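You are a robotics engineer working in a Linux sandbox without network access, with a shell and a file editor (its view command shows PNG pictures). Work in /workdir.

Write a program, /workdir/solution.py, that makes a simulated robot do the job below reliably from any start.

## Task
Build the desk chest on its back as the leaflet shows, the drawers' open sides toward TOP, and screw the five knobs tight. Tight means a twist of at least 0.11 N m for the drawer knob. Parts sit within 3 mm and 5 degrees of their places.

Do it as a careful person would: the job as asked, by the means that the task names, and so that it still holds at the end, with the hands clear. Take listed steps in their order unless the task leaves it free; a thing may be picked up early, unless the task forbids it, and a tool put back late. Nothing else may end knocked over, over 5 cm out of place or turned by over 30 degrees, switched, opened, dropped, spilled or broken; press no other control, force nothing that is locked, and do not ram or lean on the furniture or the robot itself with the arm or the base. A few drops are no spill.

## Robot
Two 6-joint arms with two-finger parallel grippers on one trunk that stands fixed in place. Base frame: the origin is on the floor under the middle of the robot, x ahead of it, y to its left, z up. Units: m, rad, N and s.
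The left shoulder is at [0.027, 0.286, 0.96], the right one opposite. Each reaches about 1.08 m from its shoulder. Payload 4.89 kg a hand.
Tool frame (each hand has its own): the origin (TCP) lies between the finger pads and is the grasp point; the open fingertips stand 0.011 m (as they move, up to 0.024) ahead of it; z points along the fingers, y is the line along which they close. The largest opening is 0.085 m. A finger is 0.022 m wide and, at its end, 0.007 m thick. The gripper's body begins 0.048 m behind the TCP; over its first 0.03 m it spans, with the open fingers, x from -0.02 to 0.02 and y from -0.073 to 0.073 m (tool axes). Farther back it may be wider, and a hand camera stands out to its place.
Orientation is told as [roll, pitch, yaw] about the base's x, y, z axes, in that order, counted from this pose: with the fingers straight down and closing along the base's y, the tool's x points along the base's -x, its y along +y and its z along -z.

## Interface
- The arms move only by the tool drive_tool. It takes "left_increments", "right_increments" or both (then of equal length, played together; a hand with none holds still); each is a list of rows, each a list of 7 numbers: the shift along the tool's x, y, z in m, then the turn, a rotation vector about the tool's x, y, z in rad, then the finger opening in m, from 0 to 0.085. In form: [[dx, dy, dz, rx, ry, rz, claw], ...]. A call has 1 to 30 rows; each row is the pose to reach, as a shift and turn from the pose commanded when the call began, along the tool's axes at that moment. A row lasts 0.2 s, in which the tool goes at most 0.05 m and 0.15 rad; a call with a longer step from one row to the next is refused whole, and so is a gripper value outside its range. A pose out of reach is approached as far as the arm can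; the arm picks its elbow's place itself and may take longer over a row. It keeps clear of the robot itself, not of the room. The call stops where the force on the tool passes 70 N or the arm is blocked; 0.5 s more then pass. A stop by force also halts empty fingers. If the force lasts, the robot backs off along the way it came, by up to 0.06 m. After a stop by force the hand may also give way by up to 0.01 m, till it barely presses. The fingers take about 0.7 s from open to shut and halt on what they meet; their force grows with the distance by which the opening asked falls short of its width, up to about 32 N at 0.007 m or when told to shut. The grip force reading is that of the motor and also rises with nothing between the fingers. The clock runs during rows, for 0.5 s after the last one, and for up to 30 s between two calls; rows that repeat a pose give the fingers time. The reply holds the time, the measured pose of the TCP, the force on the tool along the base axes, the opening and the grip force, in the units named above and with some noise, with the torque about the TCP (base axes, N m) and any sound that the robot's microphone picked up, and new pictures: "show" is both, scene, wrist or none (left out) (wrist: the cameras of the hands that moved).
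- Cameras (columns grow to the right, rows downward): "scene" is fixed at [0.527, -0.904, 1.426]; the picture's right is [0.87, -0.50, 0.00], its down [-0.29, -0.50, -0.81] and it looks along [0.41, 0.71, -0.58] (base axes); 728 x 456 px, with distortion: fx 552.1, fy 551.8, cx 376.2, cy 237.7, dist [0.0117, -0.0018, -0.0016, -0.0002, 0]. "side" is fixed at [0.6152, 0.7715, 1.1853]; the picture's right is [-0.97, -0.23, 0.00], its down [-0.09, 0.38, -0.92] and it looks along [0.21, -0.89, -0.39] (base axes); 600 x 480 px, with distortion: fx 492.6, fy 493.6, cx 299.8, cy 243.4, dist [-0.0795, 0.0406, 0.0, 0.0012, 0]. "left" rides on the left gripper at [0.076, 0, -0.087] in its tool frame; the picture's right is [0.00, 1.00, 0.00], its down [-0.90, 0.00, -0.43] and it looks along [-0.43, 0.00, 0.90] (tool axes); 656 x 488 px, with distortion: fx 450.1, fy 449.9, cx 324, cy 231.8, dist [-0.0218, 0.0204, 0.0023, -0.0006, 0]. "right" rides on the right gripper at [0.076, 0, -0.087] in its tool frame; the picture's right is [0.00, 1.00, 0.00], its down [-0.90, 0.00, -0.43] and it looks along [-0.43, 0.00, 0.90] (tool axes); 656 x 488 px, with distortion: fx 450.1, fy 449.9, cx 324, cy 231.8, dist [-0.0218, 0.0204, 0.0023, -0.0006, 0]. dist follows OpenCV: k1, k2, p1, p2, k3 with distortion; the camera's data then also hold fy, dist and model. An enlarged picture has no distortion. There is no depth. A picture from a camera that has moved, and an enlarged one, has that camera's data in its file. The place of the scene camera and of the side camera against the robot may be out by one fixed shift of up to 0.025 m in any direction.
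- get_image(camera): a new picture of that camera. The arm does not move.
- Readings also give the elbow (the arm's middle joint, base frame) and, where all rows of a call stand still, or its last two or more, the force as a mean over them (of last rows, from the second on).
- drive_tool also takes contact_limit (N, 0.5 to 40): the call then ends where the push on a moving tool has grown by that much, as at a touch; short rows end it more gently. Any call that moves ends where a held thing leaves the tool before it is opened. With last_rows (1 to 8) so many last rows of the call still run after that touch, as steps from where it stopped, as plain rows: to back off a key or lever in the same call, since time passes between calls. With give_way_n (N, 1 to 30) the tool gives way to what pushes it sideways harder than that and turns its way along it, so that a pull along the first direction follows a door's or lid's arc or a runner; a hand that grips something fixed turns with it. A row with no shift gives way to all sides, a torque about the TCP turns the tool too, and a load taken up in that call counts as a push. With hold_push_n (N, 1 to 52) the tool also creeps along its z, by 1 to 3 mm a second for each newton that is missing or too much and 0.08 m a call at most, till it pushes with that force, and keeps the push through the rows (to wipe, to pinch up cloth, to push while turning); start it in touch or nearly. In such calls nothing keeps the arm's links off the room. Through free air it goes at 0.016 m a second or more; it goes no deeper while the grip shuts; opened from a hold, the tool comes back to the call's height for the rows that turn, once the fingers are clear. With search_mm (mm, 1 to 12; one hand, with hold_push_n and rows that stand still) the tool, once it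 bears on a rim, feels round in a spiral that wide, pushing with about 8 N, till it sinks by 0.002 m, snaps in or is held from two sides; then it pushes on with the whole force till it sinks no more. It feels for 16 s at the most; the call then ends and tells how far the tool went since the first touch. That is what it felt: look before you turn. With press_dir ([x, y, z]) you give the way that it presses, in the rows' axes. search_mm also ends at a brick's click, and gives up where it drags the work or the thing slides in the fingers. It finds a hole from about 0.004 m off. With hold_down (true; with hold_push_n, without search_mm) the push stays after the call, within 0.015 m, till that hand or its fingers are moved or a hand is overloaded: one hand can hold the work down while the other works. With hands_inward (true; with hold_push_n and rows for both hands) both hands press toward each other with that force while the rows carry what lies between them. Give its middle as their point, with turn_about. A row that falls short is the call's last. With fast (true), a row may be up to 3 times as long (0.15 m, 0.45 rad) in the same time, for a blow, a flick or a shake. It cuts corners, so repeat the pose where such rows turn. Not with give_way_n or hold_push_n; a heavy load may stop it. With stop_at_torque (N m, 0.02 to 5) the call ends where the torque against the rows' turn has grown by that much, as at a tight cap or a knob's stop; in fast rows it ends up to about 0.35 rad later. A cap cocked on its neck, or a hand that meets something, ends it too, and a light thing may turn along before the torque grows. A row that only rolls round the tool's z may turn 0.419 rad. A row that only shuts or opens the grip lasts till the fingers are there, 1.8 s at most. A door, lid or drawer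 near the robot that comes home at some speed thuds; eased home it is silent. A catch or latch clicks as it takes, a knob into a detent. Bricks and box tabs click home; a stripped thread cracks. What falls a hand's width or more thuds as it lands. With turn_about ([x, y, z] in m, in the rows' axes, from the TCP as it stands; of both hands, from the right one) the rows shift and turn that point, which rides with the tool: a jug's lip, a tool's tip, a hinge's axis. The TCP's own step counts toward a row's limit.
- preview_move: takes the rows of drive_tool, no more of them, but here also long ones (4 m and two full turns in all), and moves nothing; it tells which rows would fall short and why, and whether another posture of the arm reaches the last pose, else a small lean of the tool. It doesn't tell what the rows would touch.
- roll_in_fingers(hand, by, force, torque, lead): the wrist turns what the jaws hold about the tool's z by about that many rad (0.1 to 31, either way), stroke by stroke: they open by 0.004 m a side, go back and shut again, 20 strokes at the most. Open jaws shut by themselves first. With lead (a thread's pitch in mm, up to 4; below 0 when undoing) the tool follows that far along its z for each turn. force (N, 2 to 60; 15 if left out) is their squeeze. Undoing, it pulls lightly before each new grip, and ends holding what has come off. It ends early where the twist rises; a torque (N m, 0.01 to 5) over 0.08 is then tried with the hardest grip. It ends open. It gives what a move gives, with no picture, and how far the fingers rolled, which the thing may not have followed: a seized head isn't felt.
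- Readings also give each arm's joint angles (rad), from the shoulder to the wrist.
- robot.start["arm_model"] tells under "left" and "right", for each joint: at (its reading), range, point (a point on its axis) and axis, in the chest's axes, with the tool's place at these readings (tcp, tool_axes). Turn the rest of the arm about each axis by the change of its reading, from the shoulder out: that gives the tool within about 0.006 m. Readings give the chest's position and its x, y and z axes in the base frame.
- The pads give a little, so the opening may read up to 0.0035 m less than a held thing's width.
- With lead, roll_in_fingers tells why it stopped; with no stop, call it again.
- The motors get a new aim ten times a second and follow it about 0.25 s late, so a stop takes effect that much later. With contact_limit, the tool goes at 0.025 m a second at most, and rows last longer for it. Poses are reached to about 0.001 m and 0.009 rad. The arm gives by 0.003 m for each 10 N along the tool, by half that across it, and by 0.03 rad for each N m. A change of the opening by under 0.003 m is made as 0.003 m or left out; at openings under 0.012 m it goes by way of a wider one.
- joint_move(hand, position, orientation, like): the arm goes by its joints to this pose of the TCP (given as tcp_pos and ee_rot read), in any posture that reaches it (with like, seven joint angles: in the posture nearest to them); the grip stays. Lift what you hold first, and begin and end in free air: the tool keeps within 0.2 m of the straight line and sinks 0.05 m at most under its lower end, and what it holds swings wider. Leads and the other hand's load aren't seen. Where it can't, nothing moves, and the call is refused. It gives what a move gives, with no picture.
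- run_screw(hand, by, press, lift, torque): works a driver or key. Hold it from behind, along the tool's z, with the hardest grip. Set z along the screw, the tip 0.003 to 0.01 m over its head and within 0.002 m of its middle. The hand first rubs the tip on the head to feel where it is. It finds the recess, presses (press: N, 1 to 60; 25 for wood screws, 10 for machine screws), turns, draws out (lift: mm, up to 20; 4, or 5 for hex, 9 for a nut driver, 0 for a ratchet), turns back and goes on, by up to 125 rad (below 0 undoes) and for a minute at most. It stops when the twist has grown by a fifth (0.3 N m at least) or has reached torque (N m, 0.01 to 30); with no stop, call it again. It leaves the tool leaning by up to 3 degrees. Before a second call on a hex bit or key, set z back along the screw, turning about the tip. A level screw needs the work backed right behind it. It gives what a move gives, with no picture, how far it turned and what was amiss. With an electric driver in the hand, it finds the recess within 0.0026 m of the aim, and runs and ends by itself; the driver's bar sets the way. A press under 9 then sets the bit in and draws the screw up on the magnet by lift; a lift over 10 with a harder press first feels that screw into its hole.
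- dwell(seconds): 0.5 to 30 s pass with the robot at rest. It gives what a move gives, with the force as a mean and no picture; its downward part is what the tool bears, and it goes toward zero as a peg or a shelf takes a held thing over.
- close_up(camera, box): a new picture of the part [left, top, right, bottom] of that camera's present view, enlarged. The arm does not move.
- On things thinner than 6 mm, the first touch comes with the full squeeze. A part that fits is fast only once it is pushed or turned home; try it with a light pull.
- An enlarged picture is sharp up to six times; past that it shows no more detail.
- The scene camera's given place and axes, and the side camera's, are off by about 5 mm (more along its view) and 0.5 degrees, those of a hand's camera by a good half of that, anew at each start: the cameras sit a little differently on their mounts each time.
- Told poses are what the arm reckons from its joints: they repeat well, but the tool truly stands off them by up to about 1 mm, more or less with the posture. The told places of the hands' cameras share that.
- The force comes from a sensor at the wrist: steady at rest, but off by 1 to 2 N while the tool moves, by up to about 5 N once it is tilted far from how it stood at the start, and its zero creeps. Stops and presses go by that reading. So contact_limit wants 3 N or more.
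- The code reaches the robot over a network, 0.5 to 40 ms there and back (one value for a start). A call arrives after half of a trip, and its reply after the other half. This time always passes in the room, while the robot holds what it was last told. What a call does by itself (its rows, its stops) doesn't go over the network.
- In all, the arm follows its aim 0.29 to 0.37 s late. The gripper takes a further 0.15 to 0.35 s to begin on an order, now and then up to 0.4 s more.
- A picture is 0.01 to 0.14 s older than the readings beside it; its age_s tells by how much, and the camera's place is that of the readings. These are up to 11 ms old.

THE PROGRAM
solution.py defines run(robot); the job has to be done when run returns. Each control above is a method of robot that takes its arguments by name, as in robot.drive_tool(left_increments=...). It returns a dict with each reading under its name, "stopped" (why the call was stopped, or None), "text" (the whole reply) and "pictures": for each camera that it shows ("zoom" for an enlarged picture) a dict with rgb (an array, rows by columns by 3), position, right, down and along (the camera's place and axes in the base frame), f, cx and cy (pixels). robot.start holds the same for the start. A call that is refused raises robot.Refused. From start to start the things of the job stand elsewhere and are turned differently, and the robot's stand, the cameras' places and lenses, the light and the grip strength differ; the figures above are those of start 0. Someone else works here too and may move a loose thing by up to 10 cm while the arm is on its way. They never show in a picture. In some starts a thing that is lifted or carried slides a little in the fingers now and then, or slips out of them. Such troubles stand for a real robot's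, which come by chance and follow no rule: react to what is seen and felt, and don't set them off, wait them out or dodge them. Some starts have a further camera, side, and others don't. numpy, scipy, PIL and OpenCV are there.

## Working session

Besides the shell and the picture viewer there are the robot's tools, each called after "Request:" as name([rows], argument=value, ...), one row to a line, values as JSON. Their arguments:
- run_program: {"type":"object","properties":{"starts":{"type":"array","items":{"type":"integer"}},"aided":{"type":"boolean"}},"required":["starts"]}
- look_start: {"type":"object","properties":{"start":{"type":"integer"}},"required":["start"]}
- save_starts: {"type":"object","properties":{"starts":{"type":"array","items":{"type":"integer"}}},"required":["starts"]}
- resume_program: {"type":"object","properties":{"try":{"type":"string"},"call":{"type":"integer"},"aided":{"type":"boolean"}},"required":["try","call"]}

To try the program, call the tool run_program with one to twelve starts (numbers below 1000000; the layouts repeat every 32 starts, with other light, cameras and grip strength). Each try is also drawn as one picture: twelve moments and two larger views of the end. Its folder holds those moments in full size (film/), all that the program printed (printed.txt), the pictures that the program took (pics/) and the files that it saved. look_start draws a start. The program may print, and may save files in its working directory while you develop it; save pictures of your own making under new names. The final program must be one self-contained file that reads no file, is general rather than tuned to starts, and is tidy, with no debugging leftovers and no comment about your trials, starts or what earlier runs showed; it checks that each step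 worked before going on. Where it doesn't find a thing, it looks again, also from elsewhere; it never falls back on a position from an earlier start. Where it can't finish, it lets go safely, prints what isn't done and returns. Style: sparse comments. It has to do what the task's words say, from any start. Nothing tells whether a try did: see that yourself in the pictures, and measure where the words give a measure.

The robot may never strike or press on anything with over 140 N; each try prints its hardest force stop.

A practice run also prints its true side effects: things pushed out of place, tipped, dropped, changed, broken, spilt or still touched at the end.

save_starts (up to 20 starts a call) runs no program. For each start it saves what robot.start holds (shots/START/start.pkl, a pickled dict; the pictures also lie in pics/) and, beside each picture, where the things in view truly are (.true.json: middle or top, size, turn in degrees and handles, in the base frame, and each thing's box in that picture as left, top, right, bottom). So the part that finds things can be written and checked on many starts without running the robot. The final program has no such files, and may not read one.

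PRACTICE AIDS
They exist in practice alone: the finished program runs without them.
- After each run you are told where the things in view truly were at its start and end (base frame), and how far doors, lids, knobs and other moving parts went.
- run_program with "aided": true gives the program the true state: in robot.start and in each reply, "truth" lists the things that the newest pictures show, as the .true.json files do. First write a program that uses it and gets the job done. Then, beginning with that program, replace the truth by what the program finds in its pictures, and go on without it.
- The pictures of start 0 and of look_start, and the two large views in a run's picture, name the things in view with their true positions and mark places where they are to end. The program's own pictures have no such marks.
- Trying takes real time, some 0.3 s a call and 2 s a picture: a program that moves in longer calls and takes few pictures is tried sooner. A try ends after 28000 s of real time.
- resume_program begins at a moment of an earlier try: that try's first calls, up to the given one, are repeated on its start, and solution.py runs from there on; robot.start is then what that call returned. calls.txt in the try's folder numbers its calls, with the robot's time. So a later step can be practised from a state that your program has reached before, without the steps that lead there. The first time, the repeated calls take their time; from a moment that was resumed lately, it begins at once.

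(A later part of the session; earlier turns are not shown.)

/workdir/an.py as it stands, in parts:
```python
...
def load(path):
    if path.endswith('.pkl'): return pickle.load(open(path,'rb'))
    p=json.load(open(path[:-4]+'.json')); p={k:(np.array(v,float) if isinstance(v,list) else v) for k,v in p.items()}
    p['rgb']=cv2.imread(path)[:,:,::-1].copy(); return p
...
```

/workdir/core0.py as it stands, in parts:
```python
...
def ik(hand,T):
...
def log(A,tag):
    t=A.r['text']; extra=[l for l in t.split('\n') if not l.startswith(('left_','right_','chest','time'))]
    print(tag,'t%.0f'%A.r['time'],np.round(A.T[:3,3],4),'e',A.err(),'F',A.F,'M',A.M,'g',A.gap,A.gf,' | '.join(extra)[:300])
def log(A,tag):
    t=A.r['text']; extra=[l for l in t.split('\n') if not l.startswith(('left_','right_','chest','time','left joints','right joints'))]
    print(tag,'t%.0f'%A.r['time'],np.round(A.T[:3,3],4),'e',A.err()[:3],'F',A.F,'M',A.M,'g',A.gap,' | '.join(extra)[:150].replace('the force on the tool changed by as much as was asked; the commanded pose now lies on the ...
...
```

View /workdir/tmp/a.png

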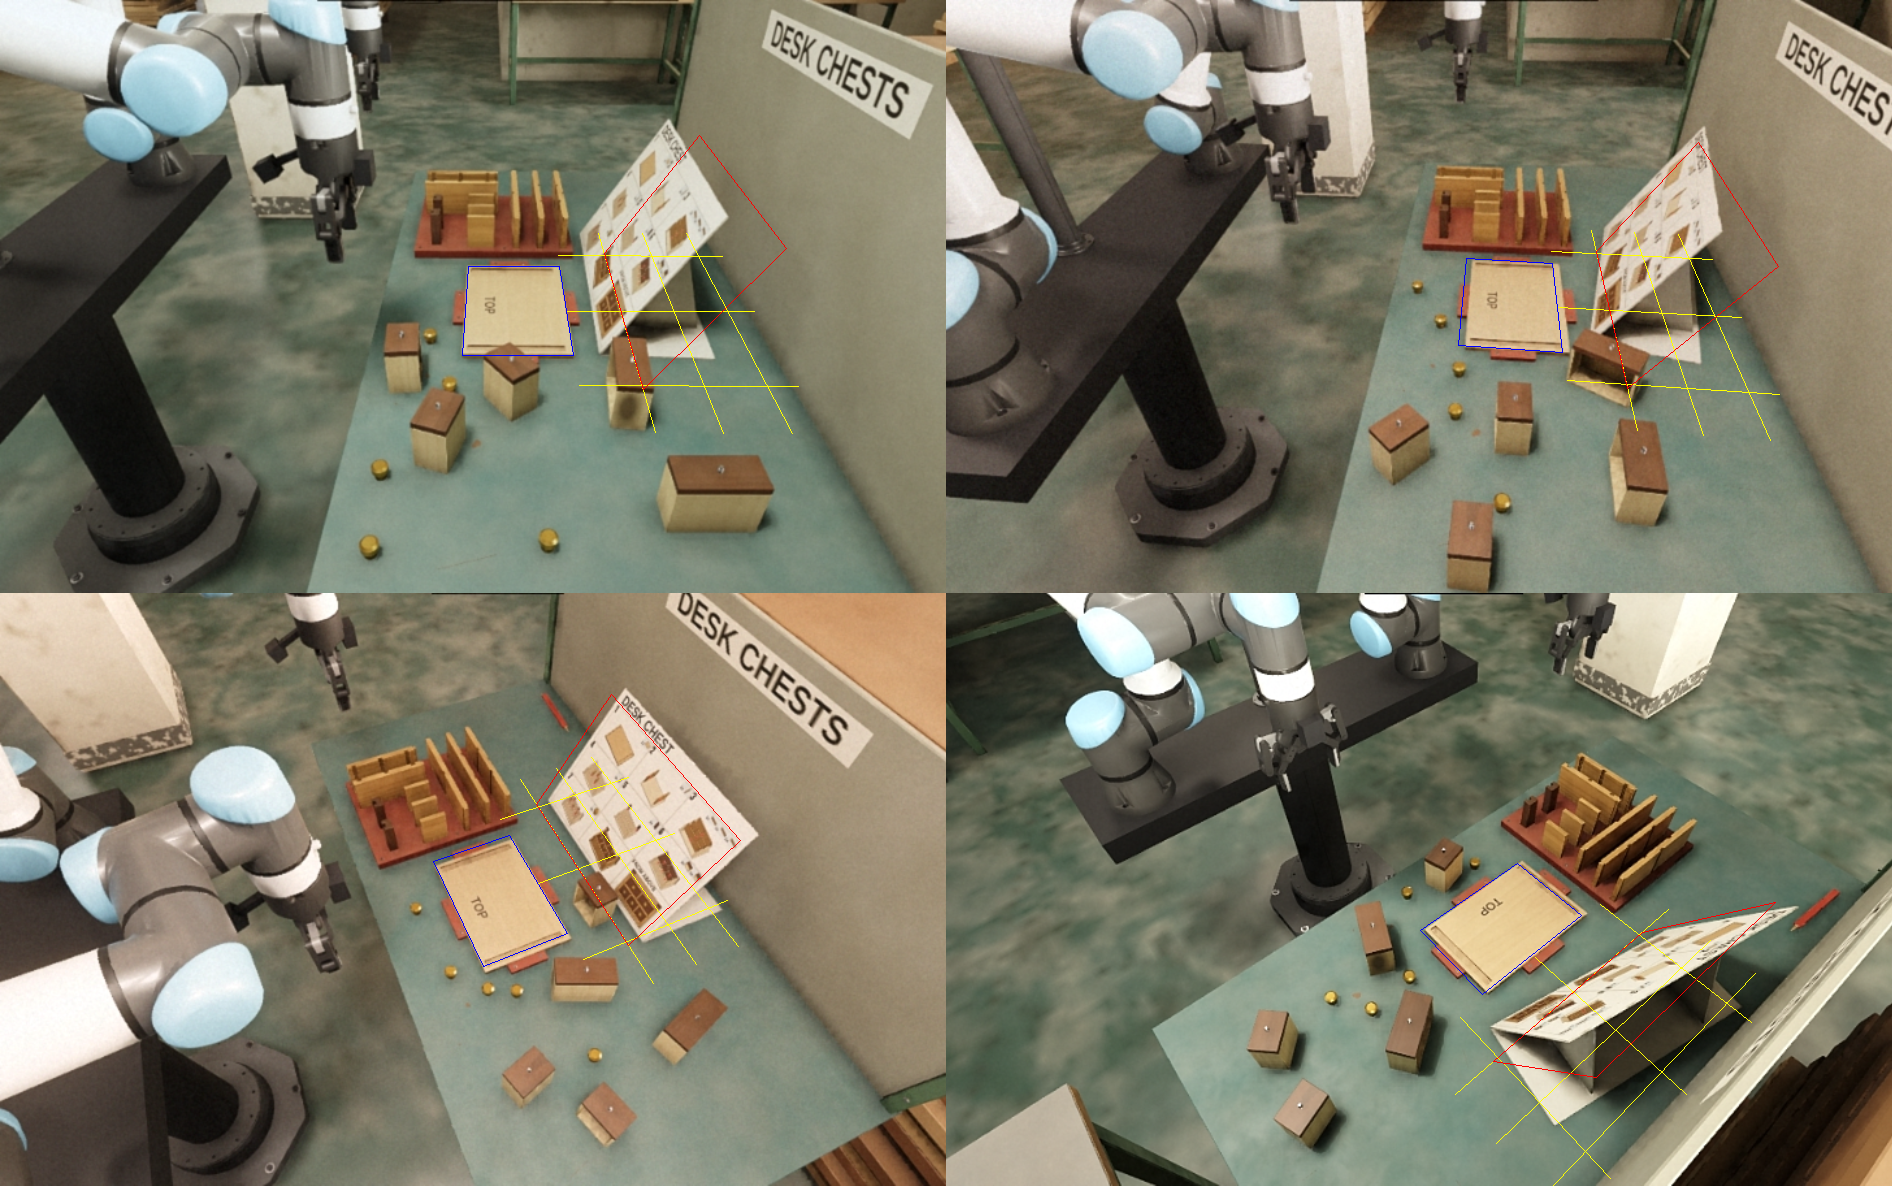

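```bash
mkdir -p /workdir/src && cd /workdir/src && cat > a_base.py <<'E'
"""Builds the desk chest on its back: carcass, drawers, knobs.

All work is planned in the frame of the station: origin on the bench under the middle of the back
panel's grooves, x from TOP toward the feet, z up. Each arm measures that frame for itself.
"""
import itertools
import math
from collections import namedtuple

import cv2
import numpy as np
from scipy.optimize import least_squares
from scipy.spatial.transform import Rotation

PI = math.pi
DOWN = np.diag([-1.0, 1.0, -1.0])
OPEN = 0.085
CRUISE = 0.2  # height of the tool at which it and its load clear all that is on the bench
inv = np.linalg.inv
norm = np.linalg.norm


class Trouble(Exception):
    """A step did not work."""


class Dropped(Trouble):
    """The load has left the fingers."""


# ---------------------------------------------------------------- geometry

def frame(position=(0, 0, 0), turn=(0, 0, 0)):
    T = np.eye(4)
    T[:3, :3] = Rotation.from_rotvec(turn).as_matrix()
    T[:3, 3] = position
    return T


def upright(position, yaw=0.0):
    return frame(position, (0, 0, yaw))


def tool(position, yaw=0.0, pitch=0.0, roll=0.0):
    """A pose of the tool. Pitch tilts it about the closing line; below 0 the camera goes down."""
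    T = frame(position)
    T[:3, :3] = Rotation.from_euler("xyz", [roll, pitch, yaw]).as_matrix() @ DOWN
    return T


def tool_angles(T):
    return Rotation.from_matrix(T[:3, :3] @ DOWN).as_euler("xyz")[::-1]


def turn_of(T):
    return Rotation.from_matrix(T[:3, :3]).as_rotvec()


def shifted(T, x=0.0, y=0.0, z=0.0):
    return frame((x, y, z)) @ T


def turned(T, turn, about):
    return frame(about, turn) @ frame(-np.asarray(about)) @ T


def carry(T, points):
    return np.asarray(points, float) @ T[:3, :3].T + T[:3, 3]


def wrap(angle):
    return (angle + PI) % (2 * PI) - PI


def fingertip(gap):
    """How far the fingertips stand ahead of the TCP."""
    return 0.024 - 0.013 * (gap / OPEN) ** 2


def hand_spheres(gap):
    """Rows of x, y, z, radius in the tool frame."""
    tip, half = fingertip(gap), gap / 2
    finger = [(x, half + 0.004, tip - back, 0.0045) for x in (-0.007, 0.007) for back in (0.004, 0.013, 0.022)]
    finger += [(0, half + 0.010, tip - 0.040, 0.014), (0, half + 0.016, tip - 0.060, 0.017), (0, 0.05, -0.075, 0.023)]
    body = [(0, 0, -0.075, 0.03), (0, 0, -0.115, 0.044), (0, 0, -0.175, 0.048), (-0.042, 0, -0.12, 0.025),
            (0.082, 0, -0.098, 0.026)]
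    return np.array(finger + [(x, -y, z, r) for x, y, z, r in finger] + body)


Box = namedtuple("Box", "pose half")


def clearance(spheres, boxes):
    gaps = [spheres[:, 2] - spheres[:, 3]]
    for box in boxes:
        beyond = np.abs((spheres[:, :3] - box.pose[:3, 3]) @ box.pose[:3, :3]) - box.half
        gaps.append(norm(np.maximum(beyond, 0), axis=1) - spheres[:, 3])
    return np.min(gaps)


# ---------------------------------------------------------------- pictures

class View:
    """A picture with its camera's pose in the station frame."""

    def __init__(self, picture, arm):
        self.rgb = picture["rgb"].astype(np.float32)
        self.focal = np.array([picture["f"], picture.get("fy", picture["f"])])
        self.middle = np.array([picture["cx"], picture["cy"]])
        self.lens = picture.get("dist")
        self.told = frame(picture["position"])
        axes = np.stack([picture["right"], picture["down"], picture["along"]], 1)
        self.told[:3, :3] = Rotation.from_matrix(axes).as_matrix()
        self.pose = inv(arm.station) @ self.told @ arm.mount

    def project(self, points, pose=None):
        pose = self.pose if pose is None else pose
        local = (np.asarray(points, float) - pose[:3, 3]) @ pose[:3, :3]
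        depth = np.maximum(local[..., 2], 1e-3)
        x, y = np.clip(local[..., 0] / depth, -2, 2), np.clip(local[..., 1] / depth, -2, 2)
        if self.lens is not None:
            k1, k2, p1, p2, k3 = self.lens
            r = np.minimum(x * x + y * y, 1.2)
            scale = 1 + r * (k1 + r * (k2 + r * k3))
            x, y = (x * scale + 2 * p1 * x * y + p2 * (r + 2 * x * x),
                    y * scale + 2 * p2 * x * y + p1 * (r + 2 * y * y))
        return np.stack([x, y], -1) * self.focal + self.middle

    def shows(self, points, border=2):
        pixels = self.project(points)
        return np.all((pixels >= border) & (pixels < np.array(self.rgb.shape[1::-1]) - border), -1)

    def colours(self, points):
        """Colours at a grid of points."""
        pixels = self.project(points).astype(np.float32)
        return cv2.remap(self.rgb, pixels[..., 0], pixels[..., 1], cv2.INTER_LINEAR, borderMode=cv2.BORDER_REPLICATE)


def level_grid(centre, reach, step):
    """Points on a level plane; the rows go along x, the columns along y."""
    x, y = (np.arange(-round(r / step), round(r / step) + 1) * step for r in np.broadcast_to(reach, 2))
    return np.stack(np.meshgrid(x, y, [0.0], indexing="ij"), -1)[:, :, 0] + centre


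def redness(rgb):
    return (rgb[..., 0] - rgb[..., 1]) / (rgb[..., 0] + rgb[..., 1] + 10)


def yellowness(rgb):
    return (rgb[..., 1] - rgb[..., 2]) / (rgb[..., 1] + rgb[..., 2] + 10)


def camera_pose(target, distance, heading, dip):
    """The pose of the tool from which its camera looks at the target."""
    along = np.array([math.cos(heading) * math.cos(dip), math.sin(heading) * math.cos(dip), -math.sin(dip)])
    return tool(target - along * distance, heading, dip + 0.444 - PI / 2) @ frame((-0.076, 0, 0.087))


# ---------------------------------------------------------------- arms

class Arm:
    def __init__(self, robot, name):
        self.robot, self.name = robot, name
        self.side = 1 if name == "left" else -1
        self.shoulder = np.array([0.06, 0.42 * self.side, 0.96])
        self.station = frame((0.85, 0, 0.74))
        self.mount = np.eye(4)
        self.claw = OPEN
        self.read(robot.start)
        self.aim = self.told

    def read(self, reply):
        self.reply = reply
        self.told = tool(reply[self.name + "_tcp_pos"], *reply[self.name + "_ee_rot"][::-1])
        self.force = self.station[:3, :3].T @ reply[self.name + "_force"]
        self.moment = self.station[:3, :3].T @ reply[self.name + "_moment"]
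        self.gap = reply[self.name + "_opening"]

    @property
    def pose(self):
        return inv(self.station) @ self.told

    @property
    def goal(self):
        return inv(self.station) @ self.aim

    @property
    def base(self):
        return carry(inv(self.station), self.shoulder)

    def heading(self, point):
        return math.atan2(point[1] - self.base[1], point[0] - self.base[0])

    def posture(self, T):
        """The reach to spare, the last joint's angle and the places of the wrist's three joints."""
        T = self.station @ T
        z = T[:3, 2]
        wrist = T[:3, 3] - 0.242 * z - self.shoulder
        azimuth = math.atan2(wrist[1], wrist[0]) + self.side * math.asin(0.134 / max(math.hypot(*wrist[:2]), 0.2))
        across = np.array([-math.sin(azimuth), math.cos(azimuth), 0])
        link = np.array([-z[2] * across[1], z[2] * across[0], z[0] * across[1] - z[1] * across[0]])
        link /= norm(link)
        joints = np.array([wrist, wrist - 0.1 * link, wrist - 0.1 * link + self.side * 0.134 * across])
        spin = math.atan2(-T[:3, 1] @ link, -T[:3, 0] @ link)
        return 0.817 - norm(joints[2]), spin, joints + self.shoulder

    def reaches(self, *poses, spare=0.006):
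        return all(spare <= left < 0.55 and abs(spin) < 2.9 for left, spin, _ in map(self.posture, poses))

    def room(self, T, gap, boxes):
        """The least distance of hand and wrist from the bench and the boxes."""
        spheres = hand_spheres(gap)
        spheres[:, :3] = carry(T, spheres[:, :3])
        wrist = np.c_[carry(inv(self.station), self.posture(T)[2]), [0.062] * 3]
        return clearance(np.r_[spheres, wrist], boxes)

    def line(self, start, end, step=0.04, swing=0.13):
        """Poses along a straight line; the yaw goes the way that the wrist can."""
        ends = []
        for T in (start, end):
            yaw, pitch, roll = tool_angles(T)
            middle = self.heading(T[:3, 3]) + self.side * self.posture(T)[1] * self.side
            ends.append(np.r_[T[:3, 3], middle + wrap(yaw - middle), pitch, roll])
        change = ends[1] - ends[0]
        count = max(1, math.ceil(max(norm(change[:3]) / step, (norm(change[3:5]) + abs(change[5])) / swing)))
        return [tool(p[:3], *p[3:]) for p in np.linspace(*ends, count + 1)[1:]]

    def drive(self, poses, claw=None, **options):
        """Runs through the poses. Tells whether a touch ended the move."""
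        self.claw = self.claw if claw is None else claw
        for first in range(0, len(poses), 30):
            steps = [inv(self.goal) @ T for T in poses[first:first + 30]]
            rows = np.round([[*T[:3, 3], *turn_of(T), self.claw] for T in steps], 4)
            self.read(self.robot.drive_tool(**{self.name + "_increments": rows.tolist()}, **options))
            self.aim = self.aim @ frame(rows[-1, :3], rows[-1, 3:6])
            if self.reply["stopped"]:
                self.aim = self.told
                if "contact_limit" in options or "stop_at_torque" in options:
                    return True
                raise Trouble(f"the {self.name} arm stopped: {self.reply['stopped']}")
        return False

    def move(self, *poses, step=0.04, swing=0.13, hold=0, **options):
        path = [self.goal]
        for T in poses:
            path += self.line(path[-1], T, step, swing)
        return self.drive(path[1:] + path[-1:] * hold, **options)

    def grip(self, claw):
        self.drive([self.goal], claw=claw)

    def rest(self, rows=4):
        """Stands still, for steady readings."""
        self.drive([self.goal] * rows)

    def route(self, start, end, height):
        """Waypoints that go up to the height, across and down, nearer the base where the reach needs it."""
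        def overhead(T, pull):
            heading = self.heading(T[:3, 3])
            return shifted(T, -pull * math.cos(heading), -pull * math.sin(heading), max(0, height - T[2, 3]))

        for pull in (0, 0.04, 0.1, 0.2, 0.3):
            points = [overhead(start, 0), overhead(start, pull), overhead(end, pull), overhead(end, 0), end]
            path = [T for a, b in zip([start] + points, points) for T in self.line(a, b)]
            if self.reaches(*path, spare=min(0.004, self.posture(start)[0] - 0.001)):
                return [b for a, b in zip([start] + points, points) if not np.allclose(a, b)] or [end]
        return None

    def travel(self, end, height=CRUISE, **options):
        points = self.route(self.goal, end, height)
        if points is None:
            raise Trouble(f"the {self.name} arm has no way to {np.round(end[:3, 3], 3)}")
        self.move(*points, **options)
        self.aim = self.aim @ frame(*(0.3 * v for v in self.lag()))

    def lag(self):
        T = inv(self.aim) @ self.told
        return T[:3, 3], turn_of(T)

    def park(self):
        spot = carry(inv(self.station), self.shoulder + (0.45, 0.05 * self.side, 0.08))
        self.travel(tool(spot, self.heading(spot)))

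    def look(self):
        self.read(self.robot.get_image(camera=self.name))
        return View(self.reply["pictures"][self.name], self)

    def look_at(self, target, distance, heading=None, dip=1.2):
        """Takes a picture from about the wanted direction, or from the nearest one in reach."""
        target = np.asarray(target, float)
        heading = self.heading(target) if heading is None else heading
        tries = itertools.product((0, 0.3, -0.3, 0.6, -0.6, 1, -1), (0, -0.15, -0.3, -0.45), (0, 0.05, 0.1, 0.2))
        for swing, drop, extra in sorted(tries, key=lambda t: abs(t[0]) - 2 * t[1] + 4 * t[2]):
            T = camera_pose(target, distance + extra, heading + swing, dip + drop)
            if T[2, 3] > 0.15 and self.reaches(T, spare=0.015) and self.room(T, self.claw, []) > 0.13:
                if self.route(self.goal, T, 0.17):
                    self.travel(T, 0.17, hold=2)
                    return self.look()
        raise Trouble(f"the {self.name} camera cannot see {np.round(target, 3)}")
E
cat > b_station.py <<'E'


# ---------------------------------------------------------------- the station

PANEL_TOP = 0.010
SCREWS = np.array([(-0.0048 + a * 0.028, b * 0.1506, 0.0096) for a in (-1, 1) for b in (-1, 1)]
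                  + [(0.0028 + a * 0.1041, b * 0.038, 0.0096) for a in (-1, 1) for b in (-1, 1)]
                  + [(-0.0148, 0.197, 0.0185), (-0.0148, 0.443, 0.0185), (-0.1928, 0.197, 0.0185)])


def spot_station(view):
    """Where the back panel lies between its red stops, with the rack to its left; a pose and a score."""
    step = 0.003
    grid = level_grid((0, 0, PANEL_TOP), (0.45, 0.6), step)
    seen = view.shows(grid)
    rgb = view.colours(grid)
    picture = np.dstack([np.clip(redness(rgb), -0.1, 0.3) * 3, np.log(rgb[..., 0] + 20) * 0.5]).astype(np.float32)
    picture[~seen] = np.median(picture[seen], 0)
    best = (0, None)
    for yaw in np.arange(-0.4, 0.41, 0.025):
        x, y, _ = np.moveaxis(carry(upright((0, 0, 0), -yaw), level_grid((0, 0, 0), (0.14, 0.21), step)), -1, 0)
        model = np.zeros(x.shape + (2,), np.float32)
        model[(abs(x - 0.0028) < 0.114) & (abs(y) < 0.048)] = (1, 0.15)
        model[(abs(x + 0.0048) < 0.038) & (abs(y) < 0.16)] = (1, 0.15)
        model[(abs(x - 0.0028) < 0.0935) & (abs(y) < 0.14)] = (0.35, 0.45)
        model[(x < 0.145) & (y > 0.185)] = (1, 0)
        scores = cv2.matchTemplate(picture, model, cv2.TM_CCOEFF_NORMED)
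        i, j = np.unravel_index(scores.argmax(), scores.shape)
        if scores[i, j] > best[0]:
            best = scores[i, j], upright((*grid[i + x.shape[0] // 2, j + x.shape[1] // 2, :2], 0), yaw)
    return best


def find_screw(view, place, within):
    """The pixel of a grey screw head on red near the place, if one shows."""
    if not view.shows(place, 12):
        return None
    step = 0.00025
    grid = level_grid(place, within + 0.006, step)
    red = redness(view.colours(grid))
    radius = norm(level_grid((0, 0, 0), 0.006, step), axis=-1)
    ring, head = (radius > 0.004) & (radius < 0.0058), radius < 0.0032
    scores = cv2.filter2D(red, -1, (ring / ring.sum() - head / head.sum()).astype(np.float32))
    scores[norm(grid - place, axis=-1) > within] = 0
    if scores.max() < 0.1:
        return None
    centre = grid[np.unravel_index(scores.argmax(), scores.shape)]
    for _ in range(4):
        radius = norm(grid - centre, axis=-1)
        around = red[(radius > 0.0045) & (radius < 0.006)]
        contrast = np.median(around) - np.median(red[radius < 0.0025])
        if around.std() >= 0.25 * contrast:
            return None
        weights = np.clip(((np.median(around) - red) / contrast - 0.25) * 2, 0, 1) * (radius < 0.005)
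        centre = np.tensordot(weights, grid, 2) / weights.sum()
    return view.project(centre)


def fit_frames(arm, views, within):
    """Fits the station's pose and the camera's seat on the hand to the screws. Gives the count of good ones."""
    sightings = []
    for view in views:
        view.pose = inv(arm.station) @ view.told @ arm.mount
        found = [(screw, find_screw(view, screw, within)) for screw in SCREWS]
        found = [pair for pair in found if pair[1] is not None]
        if found:
            sightings.append((view, *map(np.array, zip(*found))))
    if not sightings:
        return 0
    start = np.r_[arm.mount[:3, 3], turn_of(arm.mount), arm.station[:3, 3], turn_of(arm.station)]
    usual = np.r_[np.zeros(6), start[6:9], 0, 0, start[11]]
    spread = np.array([0.004] * 3 + [0.006] * 3 + [0.03, 0.03, 0.01, 0.002, 0.002, 0.05])

    def misses(p):
        mount, back = frame(p[:3], p[3:6]), inv(frame(p[6:9], p[9:]))
        errors = [view.project(screws, back @ view.told @ mount) - pixels for view, screws, pixels in sightings]
        return np.r_[np.concatenate(errors).ravel(), 0.5 * (p - usual) / spread]

    fit = least_squares(misses, start, x_scale=0.001, loss="soft_l1", f_scale=0.5)
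    arm.mount, arm.station = frame(fit.x[:3], fit.x[3:6]), frame(fit.x[6:9], fit.x[9:])
    return int(np.sum(norm(fit.fun[:-12].reshape(-1, 2), axis=1) < 1))


def locate_station(arm):
    """Finds the station, then measures it and the hand's camera from many sides."""
    for y in (0, 0.15, -0.15, 0.3, -0.3):
        spot = carry(inv(arm.station), (0.85, y, 0.74))
        view = arm.look_at(spot, 0.6, 0, 1.15)
        score, found = spot_station(view)
        if score > 0.5:
            arm.station = arm.station @ found
            break
    else:
        raise Trouble("the back panel is not to be seen")
    views, good = [], 0
    middle = np.array([-0.02, 0.04 + 0.06 * arm.side, PANEL_TOP])
    sides = [(0, 1.1, 0.36), (0.6, 0.85, 0.42), (1.2, 1.25, 0.3), (0.5, 1.5, 0.28), (-0.1, 0.8, 0.36),
             (-0.5, 1.45, 0.4), (-1.2, 1.2, 0.3), (-0.7, 0.9, 0.34)]
    for rounds in range(2):
        for swing, dip, distance in sides:
            views.append(arm.look_at(middle, distance + 0.04 * rounds, arm.heading(middle) + swing, dip))
            good = fit_frames(arm, views, 0.015 if good < 10 else 0.008)
        if fit_frames(arm, views, 0.004) >= 28:
            return
    raise Trouble("the screws of the jig are not to be seen")
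E
cat > dev.py <<'E'


# ---- development only
import pickle, os
np.set_printoptions(suppress=True, linewidth=200, precision=4)
_LOG = open('log.txt', 'w')
def L(*a):
    print(*a, file=_LOG); _LOG.flush()
_n = [0]
_View_init = View.__init__
TAG = ['v']
def _init(self, picture, arm):
    _View_init(self, picture, arm)
    if getattr(arm, 'robot', None) is not None:
        _n[0] += 1
        name = '%03d_%s_%s' % (_n[0], TAG[0], arm.name[0]); self.name = name
        d = {k: v for k, v in picture.items() if k != 'rgb'}
        cv2.imwrite(name + '.png', picture['rgb'][:, :, ::-1])
        pickle.dump(dict(picture=d, station=arm.station, mount=arm.mount, truth=arm.reply.get('truth'), tool=arm.pose, gap=arm.gap), open(name + '.pkl', 'wb'))
View.__init__ = _init
_drive = Arm.drive
def _drv(self, poses, claw=None, **o):
    try:
        return _drive(self, poses, claw, **o)
    finally:
        e = np.r_[self.pose[:3, 3] - poses[-1][:3, 3], turn_of(self.pose @ inv(poses[-1]))] * 1000
        extra = [l for l in self.reply['text'].split('\n') if not l.startswith(('left_', 'right_', 'chest', 'time', 'left joints', 'right joints'))]
        L(' ', self.name[0], 't%.0f' % self.reply['time'], len(poses), np.round(self.pose[:3, 3], 4), np.round(tool_angles(self.pose), 2), 'e', np.round(e, 1), 'F', np.round(self.force, 1), 'M', np.round(self.moment, 2), 'g', self.gap, 'm%.3f' % self.posture(self.pose)[0], self.reply['stopped'] or '', ' | '.join(extra)[:200] if 'force on the tool changed' not in self.reply['text'] else '')
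Arm.drive = _drv
E
cat > x1.py <<'E'

def run(robot):
    left, right = Arm(robot, 'left'), Arm(robot, 'right')
    right.park()
    for arm in (left, right):
        TAG[0] = 'cal'
        locate_station(arm)
        print(arm.name, arm.station[:3, 3], turn_of(arm.station), arm.mount[:3, 3], turn_of(arm.mount), arm.reply['time'])
        if arm is left: arm.park()
    TAG[0] = 'sur'
    for x, y, h, dip in ((-0.08, -0.05, 0.3, 1.3), (0.05, -0.2, 0.5, 1.15), (-0.02, -0.42, 0, 1.3), (0.12, -0.42, -0.3, 1.1), (0.0, -0.25, -0.7, 1.15)):
        right.look_at((x, y, 0), 0.5, h, dip)
    T = right.reply['truth']; T = T if isinstance(T, list) else T['things']
    TAG[0] = 'near'
    for t in [t for t in T if t['name'] in ('small drawer', 'wide drawer', 'drawer knob')]:
        c = carry(inv(right.station), t['centre'])
        for sw in (-0.7, 0.7):
            right.look_at(c, 0.26, right.heading(c) + sw, 0.95)
    print('end', right.reply['time'])
E
cd .. && cat src/a_base.py src/b_station.py src/dev.py src/x1.py > solution.py && cat > tl.py <<'E'
import sys, glob, pickle, types
src=''.join(open('/workdir/src/'+f).read() for f in sorted(__import__('os').listdir('/workdir/src')) if f[1]=='_' and f.endswith('.py'))
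exec(src)
np.set_printoptions(suppress=True, linewidth=200, precision=4)
def loadv(f,station=None,mount=None):
    d=pickle.load(open(f[:-4]+'.pkl','rb')); p=dict(d['picture']); p['rgb']=cv2.imread(f[:-4]+'.png')[:,:,::-1].copy()
    a=types.SimpleNamespace(station=d['station'] if station is None else station,mount=d['mount'] if mount is None else mount)
    v=View(p,a); v.d=d; v.name=f; T=d['truth']; v.truth=T if isinstance(T,list) or T is None else T['things']; return v
class FakeRobot:
    def __init__(s,n=0): s.start=pickle.load(open(f'/workdir/shots/{n}/start.pkl','rb'))
E
python3 - <<'E'
from tl import *
r=FakeRobot(0); print(r.start.keys(), r.start['pictures']['left'].keys())
import core0
for n in ('left','right'):
    a=Arm(r,n); print(a.posture(a.pose)[:2], core0.ik(n,a.told))
    for yaw in (-2,-1,1,2):
        T=tool((-0.1,0,0.2),yaw,0.3); print(yaw, a.posture(T)[:2], a.heading(T[:3,3]), core0.ik(n,a.station@T)[1])
for s in range(16):
    r=FakeRobot(s); a=Arm(r,'left'); v=View(r.start['pictures']['scene'],a); sc,T=spot_station(v); print(s,round(float(sc),2),(a.station@T)[:3,3],turn_of(T)[2].round(3))
E
```

```text
dict_keys(['stopped', 'text', 'time', 'left_tcp_pos', 'left_ee_rot', 'left_force', 'left_moment', 'left_opening', 'left_grasp_force', 'left_joint angles', 'left_elbow', 'right_tcp_pos', 'right_ee_rot', 'right_force', 'right_moment', 'right_opening', 'right_grasp_force', 'right_joint angles', 'right_elbow', 'chest position', 'chest axes', 'pictures', 'arm_model']) dict_keys(['position', 'right', 'down', 'along', 'f', 'cx', 'cy', 'fy', 'dist', 'model', 'age_s', 'rgb'])
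(np.float64(0.25575817045527416), 0.23834287762575776) (array([0.2383, 0.1849, 0.    , 1.6287, 1.8136, 1.5708, 0.2383]), np.float64(0.25575817045527416))
-2 (np.float64(0.07760338671544953), -1.52884142151466) -0.5467888408892473 0.07760338671544942
-1 (np.float64(0.015832502640553026), -0.5509025618283664) -0.5467888408892473 0.015832502640552915
1 (np.float64(0.08155904420976412), 1.2807616333688614) -0.5467888408892473 0.08155904420976412
2 (np.float64(0.14951660750150353), 2.336378644094075) -0.5467888408892473 0.14951660750150364
(np.float64(0.24923975719888813), -0.09879238675198182) (array([0.0968, 0.2588, 0.    , 1.6066, 1.8655, 1.5708, 0.0988]), np.float64(0.24923975719888813))
-2 (np.float64(0.14951660750150353), -2.336378644094075) 0.5467888408892473 0.14951660750150364
-1 (np.float64(0.08155904420976412), -1.2807616333688614) 0.5467888408892473 0.08155904420976412
1 (np.float64(0.015832502640553026), 0.5509025618283664) 0.5467888408892473 0.015832502640552915
2 (np.float64(0.07760338671544953), 1.52884142151466) 0.5467888408892473 0.07760338671544942
0 0.78 [ 0.904 -0.093  0.74 ] 0.0
1 0.79 [ 0.85  -0.114  0.74 ] 0.0
2 0.69 [ 0.847 -0.021  0.74 ] 0.0
3 0.77 [ 0.853 -0.045  0.74 ] 0.0
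4 0.85 [ 0.883 -0.099  0.74 ] 0.0
5 0.81 [ 0.898 -0.057  0.74 ] 0.0
6 0.89 [0.85  0.009 0.74 ] 0.0
7 0.85 [ 0.847 -0.063  0.74 ] 0.0
8 0.81 [ 0.835 -0.114  0.74 ] 0.0
9 0.74 [0.853 0.021 0.74 ] 0.0
10 0.77 [ 0.847 -0.054  0.74 ] 0.0
11 0.71 [ 0.859 -0.081  0.74 ] -0.025
12 0.7 [ 0.856 -0.042  0.74 ] 0.0
13 0.76 [ 0.859 -0.06   0.74 ] 0.0
14 0.79 [ 0.853 -0.093  0.74 ] 0.0
15 0.78 [ 0.865 -0.009  0.74 ] 0.0
```

```bash
cd /workdir && sed -i 's/middle = self.heading(T\[:3, 3\]) + self.side \* self.posture(T)\[1\] \* self.side/middle = self.heading(T[:3, 3]) + self.posture(T)[1]/' src/a_base.py && cat src/a_base.py src/b_station.py src/dev.py src/x1.py > solution.py
```

```text
(no output)
```

Request:
run_program(starts=[0,2,5,7,9,14], aided=true)

```text
start 0: the program crashed; ended at 4 s after 3 calls; force stops 0; side effects: none; picture: runs/015_start0/film.png
truly, at the start (base frame, m): chest side middle [0.79, 0.32, 0.789], turned 90.0 degrees; chest side middle [0.789, 0.265, 0.789], turned -90.0 degrees; chest top middle [0.96, 0.22, 0.787], turned -90.0 degrees; chest shelf middle [1.01, 0.22, 0.787], turned -90.0 degrees; chest floor middle [0.91, 0.22, 0.787], turned -90.0 degrees; drawer divider middle [0.835, 0.21, 0.786], turned -90.0 degrees; drawer divider middle [0.835, 0.158, 0.786], turned -90.0 degrees; drawer divider middle [0.835, 0.106, 0.786], turned -90.0 degrees; chest foot middle [0.74, 0.195, 0.787], turned -90.0 degrees; chest foot middle [0.74, 0.125, 0.787], turned -90.0 degrees; small drawer middle [1.075, -0.25, 0.787], turned -55.0 degrees; small drawer middle [0.794, -0.46, 0.787], turned 157.0 degrees; small drawer middle [0.903, -0.335, 0.787], turned -67.0 degrees; wide drawer middle [1.073, -0.386, 0.787],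 turned -89.0 degrees; wide drawer middle [0.961, -0.44, 0.787], turned -156.0 degrees; drawer knob middle [0.785, -0.311, 0.751], turned 155.0 degrees
truly, at the end (base frame, m): chest side middle [0.79, 0.32, 0.789], turned 90.0 degrees; chest side middle [0.789, 0.265, 0.789], turned -90.0 degrees; chest top middle [0.96, 0.22, 0.787], turned -90.0 degrees; chest shelf middle [1.01, 0.22, 0.787], turned -90.0 degrees; chest floor middle [0.91, 0.22, 0.787], turned -90.0 degrees; drawer divider middle [0.835, 0.21, 0.786], turned -90.0 degrees; drawer divider middle [0.835, 0.158, 0.786], turned -90.0 degrees; drawer divider middle [0.835, 0.106, 0.786], turned -90.0 degrees; chest foot middle [0.74, 0.195, 0.787], turned -90.0 degrees; chest foot middle [0.74, 0.125, 0.787], turned -90.0 degrees; small drawer middle [1.075, -0.25, 0.787], turned -55.0 degrees; small drawer middle [0.794, -0.46, 0.787], turned 157.0 degrees; small drawer middle [0.903, -0.335, 0.787], turned -67.0 degrees; wide drawer middle [1.073, -0.386, 0.787], turned -89.0 degrees; wide drawer middle [0.961, -0.44, 0.787], turned -156.0 degrees; drawer knob middle [0.785, -0.311, 0.751], turned 155.0 degrees
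Traceback (most recent call last):
  File "solution.py", line 440, in run
    locate_station(arm)
    ~~~~~~~~~~~~~~^^^^^
  File "solution.py", line 387, in locate_station
    view = arm.look_at(spot, 0.6, 0, 1.15)
  File "solution.py", line 298, in look_at
    return self.look()
           ~~~~~~~~~^^
  File "solution.py", line 285, in look
    self.read(self.robot.get_image(camera=self.name))
    ~~~~~~~~~^^^^^^^^^^^^^^^^^^^^^^^^^^^^^^^^^^^^^^^^
  File "solution.py", line 174, in read
    self.told = tool(reply[self.name + "_tcp_pos"], *reply[self.name + "_ee_rot"][::-1])
                     ~~~~~^^^^^^^^^^^^^^^^^^^^^^^^
KeyError: 'left_tcp_pos'

start 2: the program crashed; ended at 6 s after 3 calls; force stops 0; side effects: none; picture: runs/015_start2/film.png
truly, at the start (base frame, m): chest side middle [0.74, 0.37, 0.789], turned 90.0 degrees; chest side middle [0.739, 0.315, 0.789], turned -90.0 degrees; chest top middle [0.91, 0.27, 0.787], turned -90.0 degrees; chest shelf middle [0.96, 0.27, 0.787], turned -90.0 degrees; chest floor middle [0.86, 0.27, 0.787], turned -90.0 degrees; drawer divider middle [0.785, 0.26, 0.786], turned -90.0 degrees; drawer divider middle [0.785, 0.208, 0.786], turned -90.0 degrees; drawer divider middle [0.785, 0.156, 0.786], turned -90.0 degrees; chest foot middle [0.69, 0.245, 0.787], turned -90.0 degrees; chest foot middle [0.69, 0.175, 0.787], turned -90.0 degrees; small drawer middle [1.027, -0.236, 0.787], turned -10.0 degrees; small drawer middle [1.047, -0.357, 0.787], turned 55.0 degrees; small drawer middle [0.718, -0.328, 0.787], turned -80.0 degrees; wide drawer middle [0.996, -0.524, 0.787], turned 45.0 degrees; wide drawer middle [0.877, -0.308, 0.787], turned -97.0 degrees; drawer knob middle [0.64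, -0.094, 0.751], turned -127.0 degrees
truly, at the end (base frame, m): chest side middle [0.74, 0.37, 0.789], turned 90.0 degrees; chest side middle [0.739, 0.315, 0.789], turned -90.0 degrees; chest top middle [0.91, 0.27, 0.787], turned -90.0 degrees; chest shelf middle [0.96, 0.27, 0.787], turned -90.0 degrees; chest floor middle [0.86, 0.27, 0.787], turned -90.0 degrees; drawer divider middle [0.785, 0.26, 0.786], turned -90.0 degrees; drawer divider middle [0.785, 0.208, 0.786], turned -90.0 degrees; drawer divider middle [0.785, 0.156, 0.786], turned -90.0 degrees; chest foot middle [0.69, 0.245, 0.787], turned -90.0 degrees; chest foot middle [0.69, 0.175, 0.787], turned -90.0 degrees; small drawer middle [1.027, -0.236, 0.787], turned -10.0 degrees; small drawer middle [1.047, -0.357, 0.787], turned 55.0 degrees; small drawer middle [0.718, -0.328, 0.787], turned -80.0 degrees; wide drawer middle [0.996, -0.524, 0.787], turned 45.0 degrees; wide drawer middle [0.877, -0.308, 0.787], turned -97.0 degrees; drawer knob middle [0.64, -0.094, 0.751], turned -127.0 degrees
Traceback (most recent call last):
  File "solution.py", line 440, in run
    locate_station(arm)
    ~~~~~~~~~~~~~~^^^^^
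  File "solution.py", line 387, in locate_station
    view = arm.look_at(spot, 0.6, 0, 1.15)
  File "solution.py", line 298, in look_at
    return self.look()
           ~~~~~~~~~^^
  File "solution.py", line 285, in look
    self.read(self.robot.get_image(camera=self.name))
    ~~~~~~~~~^^^^^^^^^^^^^^^^^^^^^^^^^^^^^^^^^^^^^^^^
  File "solution.py", line 174, in read
    self.told = tool(reply[self.name + "_tcp_pos"], *reply[self.name + "_ee_rot"][::-1])
                     ~~~~~^^^^^^^^^^^^^^^^^^^^^^^^
KeyError: 'left_tcp_pos'

start 5: the program crashed; ended at 6 s after 3 calls; force stops 0; side effects: none; picture: runs/015_start5/film.png
truly, at the start (base frame, m): chest side middle [0.79, 0.37, 0.789], turned 90.0 degrees; chest side middle [0.789, 0.315, 0.789], turned -90.0 degrees; chest top middle [0.96, 0.27, 0.787], turned -90.0 degrees; chest shelf middle [1.01, 0.27, 0.787], turned -90.0 degrees; chest floor middle [0.91, 0.27, 0.787], turned -90.0 degrees; drawer divider middle [0.835, 0.26, 0.786], turned -90.0 degrees; drawer divider middle [0.835, 0.208, 0.786], turned -90.0 degrees; drawer divider middle [0.835, 0.156, 0.786], turned -90.0 degrees; chest foot middle [0.74, 0.245, 0.787], turned -90.0 degrees; chest foot middle [0.74, 0.175, 0.787], turned -90.0 degrees; small drawer middle [0.787, -0.391, 0.787], turned -109.0 degrees; small drawer middle [0.886, -0.292, 0.787], turned 127.0 degrees; small drawer middle [0.721, -0.239, 0.787], turned 94.0 degrees; wide drawer middle [1.062, -0.293, 0.787], turned -96.0 degrees; wide drawer middle [1.127, -0.492, 0.787], turned -180.0 degrees; drawer knob middle [0.714, -0.547, 0.751], turned 76.0 degrees
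truly, at the end (base frame, m): chest side middle [0.79, 0.37, 0.789], turned 90.0 degrees; chest side middle [0.789, 0.315, 0.789], turned -90.0 degrees; chest top middle [0.96, 0.27, 0.787], turned -90.0 degrees; chest shelf middle [1.01, 0.27, 0.787], turned -90.0 degrees; chest floor middle [0.91, 0.27, 0.787], turned -90.0 degrees; drawer divider middle [0.835, 0.26, 0.786], turned -90.0 degrees; drawer divider middle [0.835, 0.208, 0.786], turned -90.0 degrees; drawer divider middle [0.835, 0.156, 0.786], turned -90.0 degrees; chest foot middle [0.74, 0.245, 0.787], turned -90.0 degrees; chest foot middle [0.74, 0.175, 0.787], turned -90.0 degrees; small drawer middle [0.787, -0.391, 0.787], turned -109.0 degrees; small drawer middle [0.886, -0.292, 0.787], turned 127.0 degrees; small drawer middle [0.721, -0.239, 0.787], turned 94.0 degrees; wide drawer middle [1.062, -0.293, 0.787], turned -96.0 degrees; wide drawer middle [1.127, -0.492, 0.787], turned -180.0 degrees; drawer knob middle [0.714, -0.547, 0.751], turned 76.0 degrees
Traceback (most recent call last):
  File "solution.py", line 440, in run
    locate_station(arm)
    ~~~~~~~~~~~~~~^^^^^
  File "solution.py", line 387, in locate_station
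    view = arm.look_at(spot, 0.6, 0, 1.15)
  File "solution.py", line 298, in look_at
    return self.look()
           ~~~~~~~~~^^
  File "solution.py", line 285, in look
    self.read(self.robot.get_image(camera=self.name))
    ~~~~~~~~~^^^^^^^^^^^^^^^^^^^^^^^^^^^^^^^^^^^^^^^^
  File "solution.py", line 174, in read
    self.told = tool(reply[self.name + "_tcp_pos"], *reply[self.name + "_ee_rot"][::-1])
                     ~~~~~^^^^^^^^^^^^^^^^^^^^^^^^
KeyError: 'left_tcp_pos'

start 7: the program crashed; ended at 5 s after 3 calls; force stops 0; side effects: none; picture: runs/015_start7/film.png
truly, at the start (base frame, m): chest side middle [0.74, 0.37, 0.789], turned 90.0 degrees; chest side middle [0.739, 0.315, 0.789], turned -90.0 degrees; chest top middle [0.91, 0.27, 0.787], turned -90.0 degrees; chest shelf middle [0.96, 0.27, 0.787], turned -90.0 degrees; chest floor middle [0.86, 0.27, 0.787], turned -90.0 degrees; drawer divider middle [0.785, 0.26, 0.786], turned -90.0 degrees; drawer divider middle [0.785, 0.208, 0.786], turned -90.0 degrees; drawer divider middle [0.785, 0.156, 0.786], turned -90.0 degrees; chest foot middle [0.69, 0.245, 0.787], turned -90.0 degrees; chest foot middle [0.69, 0.175, 0.787], turned -90.0 degrees; small drawer middle [1.019, -0.145, 0.787], turned -86.0 degrees; small drawer middle [0.742, -0.41, 0.787], turned -163.0 degrees; small drawer middle [0.83, -0.512, 0.787], turned -73.0 degrees; wide drawer middle [0.912, -0.29, 0.787], turned 156.0 degrees; wide drawer middle [1.039, -0.443, 0.787], turned 18.0 degrees; drawer knob middle [0.684, -0.001, 0.751], turned -88.0 degrees
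truly, at the end (base frame, m): chest side middle [0.74, 0.37, 0.789], turned 90.0 degrees; chest side middle [0.739, 0.315, 0.789], turned -90.0 degrees; chest top middle [0.91, 0.27, 0.787], turned -90.0 degrees; chest shelf middle [0.96, 0.27, 0.787], turned -90.0 degrees; chest floor middle [0.86, 0.27, 0.787], turned -90.0 degrees; drawer divider middle [0.785, 0.26, 0.786], turned -90.0 degrees; drawer divider middle [0.785, 0.208, 0.786], turned -90.0 degrees; drawer divider middle [0.785, 0.156, 0.786], turned -90.0 degrees; chest foot middle [0.69, 0.245, 0.787], turned -90.0 degrees; chest foot middle [0.69, 0.175, 0.787], turned -90.0 degrees; small drawer middle [1.019, -0.145, 0.787], turned -86.0 degrees; small drawer middle [0.742, -0.41, 0.787], turned -163.0 degrees; small drawer middle [0.83, -0.512, 0.787], turned -73.0 degrees; wide drawer middle [0.912, -0.29, 0.787], turned 156.0 degrees; wide drawer middle [1.039, -0.443, 0.787], turned 18.0 degrees; drawer knob middle [0.684, -0.001, 0.751], turned -88.0 degrees
Traceback (most recent call last):
  File "solution.py", line 440, in run
    locate_station(arm)
    ~~~~~~~~~~~~~~^^^^^
  File "solution.py", line 387, in locate_station
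    view = arm.look_at(spot, 0.6, 0, 1.15)
  File "solution.py", line 298, in look_at
    return self.look()
           ~~~~~~~~~^^
  File "solution.py", line 285, in look
    self.read(self.robot.get_image(camera=self.name))
    ~~~~~~~~~^^^^^^^^^^^^^^^^^^^^^^^^^^^^^^^^^^^^^^^^
  File "solution.py", line 174, in read
    self.told = tool(reply[self.name + "_tcp_pos"], *reply[self.name + "_ee_rot"][::-1])
                     ~~~~~^^^^^^^^^^^^^^^^^^^^^^^^
KeyError: 'left_tcp_pos'

start 9: the program crashed; ended at 5 s after 3 calls; force stops 0; side effects: none; picture: runs/015_start9/film.png
truly, at the start (base frame, m): chest side middle [0.74, 0.47, 0.789], turned 90.0 degrees; chest side middle [0.739, 0.415, 0.789], turned -90.0 degrees; chest top middle [0.91, 0.37, 0.787], turned -90.0 degrees; chest shelf middle [0.96, 0.37, 0.787], turned -90.0 degrees; chest floor middle [0.86, 0.37, 0.787], turned -90.0 degrees; drawer divider middle [0.785, 0.36, 0.786], turned -90.0 degrees; drawer divider middle [0.785, 0.308, 0.786], turned -90.0 degrees; drawer divider middle [0.785, 0.256, 0.786], turned -90.0 degrees; chest foot middle [0.69, 0.345, 0.787], turned -90.0 degrees; chest foot middle [0.69, 0.275, 0.787], turned -90.0 degrees; small drawer middle [0.696, -0.26, 0.787], turned 66.0 degrees; small drawer middle [0.801, -0.199, 0.787], turned 155.0 degrees; small drawer middle [0.809, -0.475, 0.787], turned -118.0 degrees; wide drawer middle [1.065, -0.126, 0.787], turned 96.0 degrees; wide drawer middle [0.993, -0.331, 0.787], turned 157.0 degrees; drawer knob middle [0.719, -0.356, 0.751], turned 122.0 degrees
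truly, at the end (base frame, m): chest side middle [0.74, 0.47, 0.789], turned 90.0 degrees; chest side middle [0.739, 0.415, 0.789], turned -90.0 degrees; chest top middle [0.91, 0.37, 0.787], turned -90.0 degrees; chest shelf middle [0.96, 0.37, 0.787], turned -90.0 degrees; chest floor middle [0.86, 0.37, 0.787], turned -90.0 degrees; drawer divider middle [0.785, 0.36, 0.786], turned -90.0 degrees; drawer divider middle [0.785, 0.308, 0.786], turned -90.0 degrees; drawer divider middle [0.785, 0.256, 0.786], turned -90.0 degrees; chest foot middle [0.69, 0.345, 0.787], turned -90.0 degrees; chest foot middle [0.69, 0.275, 0.787], turned -90.0 degrees; small drawer middle [0.696, -0.26, 0.787], turned 66.0 degrees; small drawer middle [0.801, -0.199, 0.787], turned 155.0 degrees; small drawer middle [0.809, -0.475, 0.787], turned -118.0 degrees; wide drawer middle [1.065, -0.126, 0.787], turned 96.0 degrees; wide drawer middle [0.993, -0.331, 0.787], turned 157.0 degrees; drawer knob middle [0.719, -0.356, 0.751], turned 122.0 degrees
Traceback (most recent call last):
  File "solution.py", line 440, in run
    locate_station(arm)
    ~~~~~~~~~~~~~~^^^^^
  File "solution.py", line 387, in locate_station
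    view = arm.look_at(spot, 0.6, 0, 1.15)
  File "solution.py", line 298, in look_at
    return self.look()
           ~~~~~~~~~^^
  File "solution.py", line 285, in look
    self.read(self.robot.get_image(camera=self.name))
    ~~~~~~~~~^^^^^^^^^^^^^^^^^^^^^^^^^^^^^^^^^^^^^^^^
  File "solution.py", line 174, in read
    self.told = tool(reply[self.name + "_tcp_pos"], *reply[self.name + "_ee_rot"][::-1])
                     ~~~~~^^^^^^^^^^^^^^^^^^^^^^^^
KeyError: 'left_tcp_pos'

start 14: the program crashed; ended at 5 s after 3 calls; force stops 0; side effects: none; picture: runs/015_start14/film.png
truly, at the start (base frame, m): chest side middle [0.74, 0.32, 0.789], turned 90.0 degrees; chest side middle [0.739, 0.265, 0.789], turned -90.0 degrees; chest top middle [0.91, 0.22, 0.787], turned -90.0 degrees; chest shelf middle [0.96, 0.22, 0.787], turned -90.0 degrees; chest floor middle [0.86, 0.22, 0.787], turned -90.0 degrees; drawer divider middle [0.785, 0.21, 0.786], turned -90.0 degrees; drawer divider middle [0.785, 0.158, 0.786], turned -90.0 degrees; drawer divider middle [0.785, 0.106, 0.786], turned -90.0 degrees; chest foot middle [0.69, 0.195, 0.787], turned -90.0 degrees; chest foot middle [0.69, 0.125, 0.787], turned -90.0 degrees; small drawer middle [1.012, -0.107, 0.787], turned 29.0 degrees; small drawer middle [0.724, -0.577, 0.787], turned -86.0 degrees; small drawer middle [0.932, -0.651, 0.787], turned -126.0 degrees; wide drawer middle [0.953, -0.366, 0.787], turned -64.0 degrees; wide drawer middle [0.999, -0.505, 0.787], turned -111.0 degrees; drawer knob middle [0.687, -0.178, 0.751], turned -21.0 degrees
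truly, at the end (base frame, m): chest side middle [0.74, 0.32, 0.789], turned 90.0 degrees; chest side middle [0.739, 0.265, 0.789], turned -90.0 degrees; chest top middle [0.91, 0.22, 0.787], turned -90.0 degrees; chest shelf middle [0.96, 0.22, 0.787], turned -90.0 degrees; chest floor middle [0.86, 0.22, 0.787], turned -90.0 degrees; drawer divider middle [0.785, 0.21, 0.786], turned -90.0 degrees; drawer divider middle [0.785, 0.158, 0.786], turned -90.0 degrees; drawer divider middle [0.785, 0.106, 0.786], turned -90.0 degrees; chest foot middle [0.69, 0.195, 0.787], turned -90.0 degrees; chest foot middle [0.69, 0.125, 0.787], turned -90.0 degrees; small drawer middle [1.012, -0.107, 0.787], turned 29.0 degrees; small drawer middle [0.724, -0.577, 0.787], turned -86.0 degrees; small drawer middle [0.932, -0.651, 0.787], turned -126.0 degrees; wide drawer middle [0.953, -0.366, 0.787], turned -64.0 degrees; wide drawer middle [0.999, -0.505, 0.787], turned -111.0 degrees; drawer knob middle [0.687, -0.178, 0.751], turned -21.0 degrees
Traceback (most recent call last):
  File "solution.py", line 440, in run
    locate_station(arm)
    ~~~~~~~~~~~~~~^^^^^
  File "solution.py", line 387, in locate_station
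    view = arm.look_at(spot, 0.6, 0, 1.15)
  File "solution.py", line 298, in look_at
    return self.look()
           ~~~~~~~~~^^
  File "solution.py", line 285, in look
    self.read(self.robot.get_image(camera=self.name))
    ~~~~~~~~~^^^^^^^^^^^^^^^^^^^^^^^^^^^^^^^^^^^^^^^^
  File "solution.py", line 174, in read
    self.told = tool(reply[self.name + "_tcp_pos"], *reply[self.name + "_ee_rot"][::-1])
                     ~~~~~^^^^^^^^^^^^^^^^^^^^^^^^
KeyError: 'left_tcp_pos'
```

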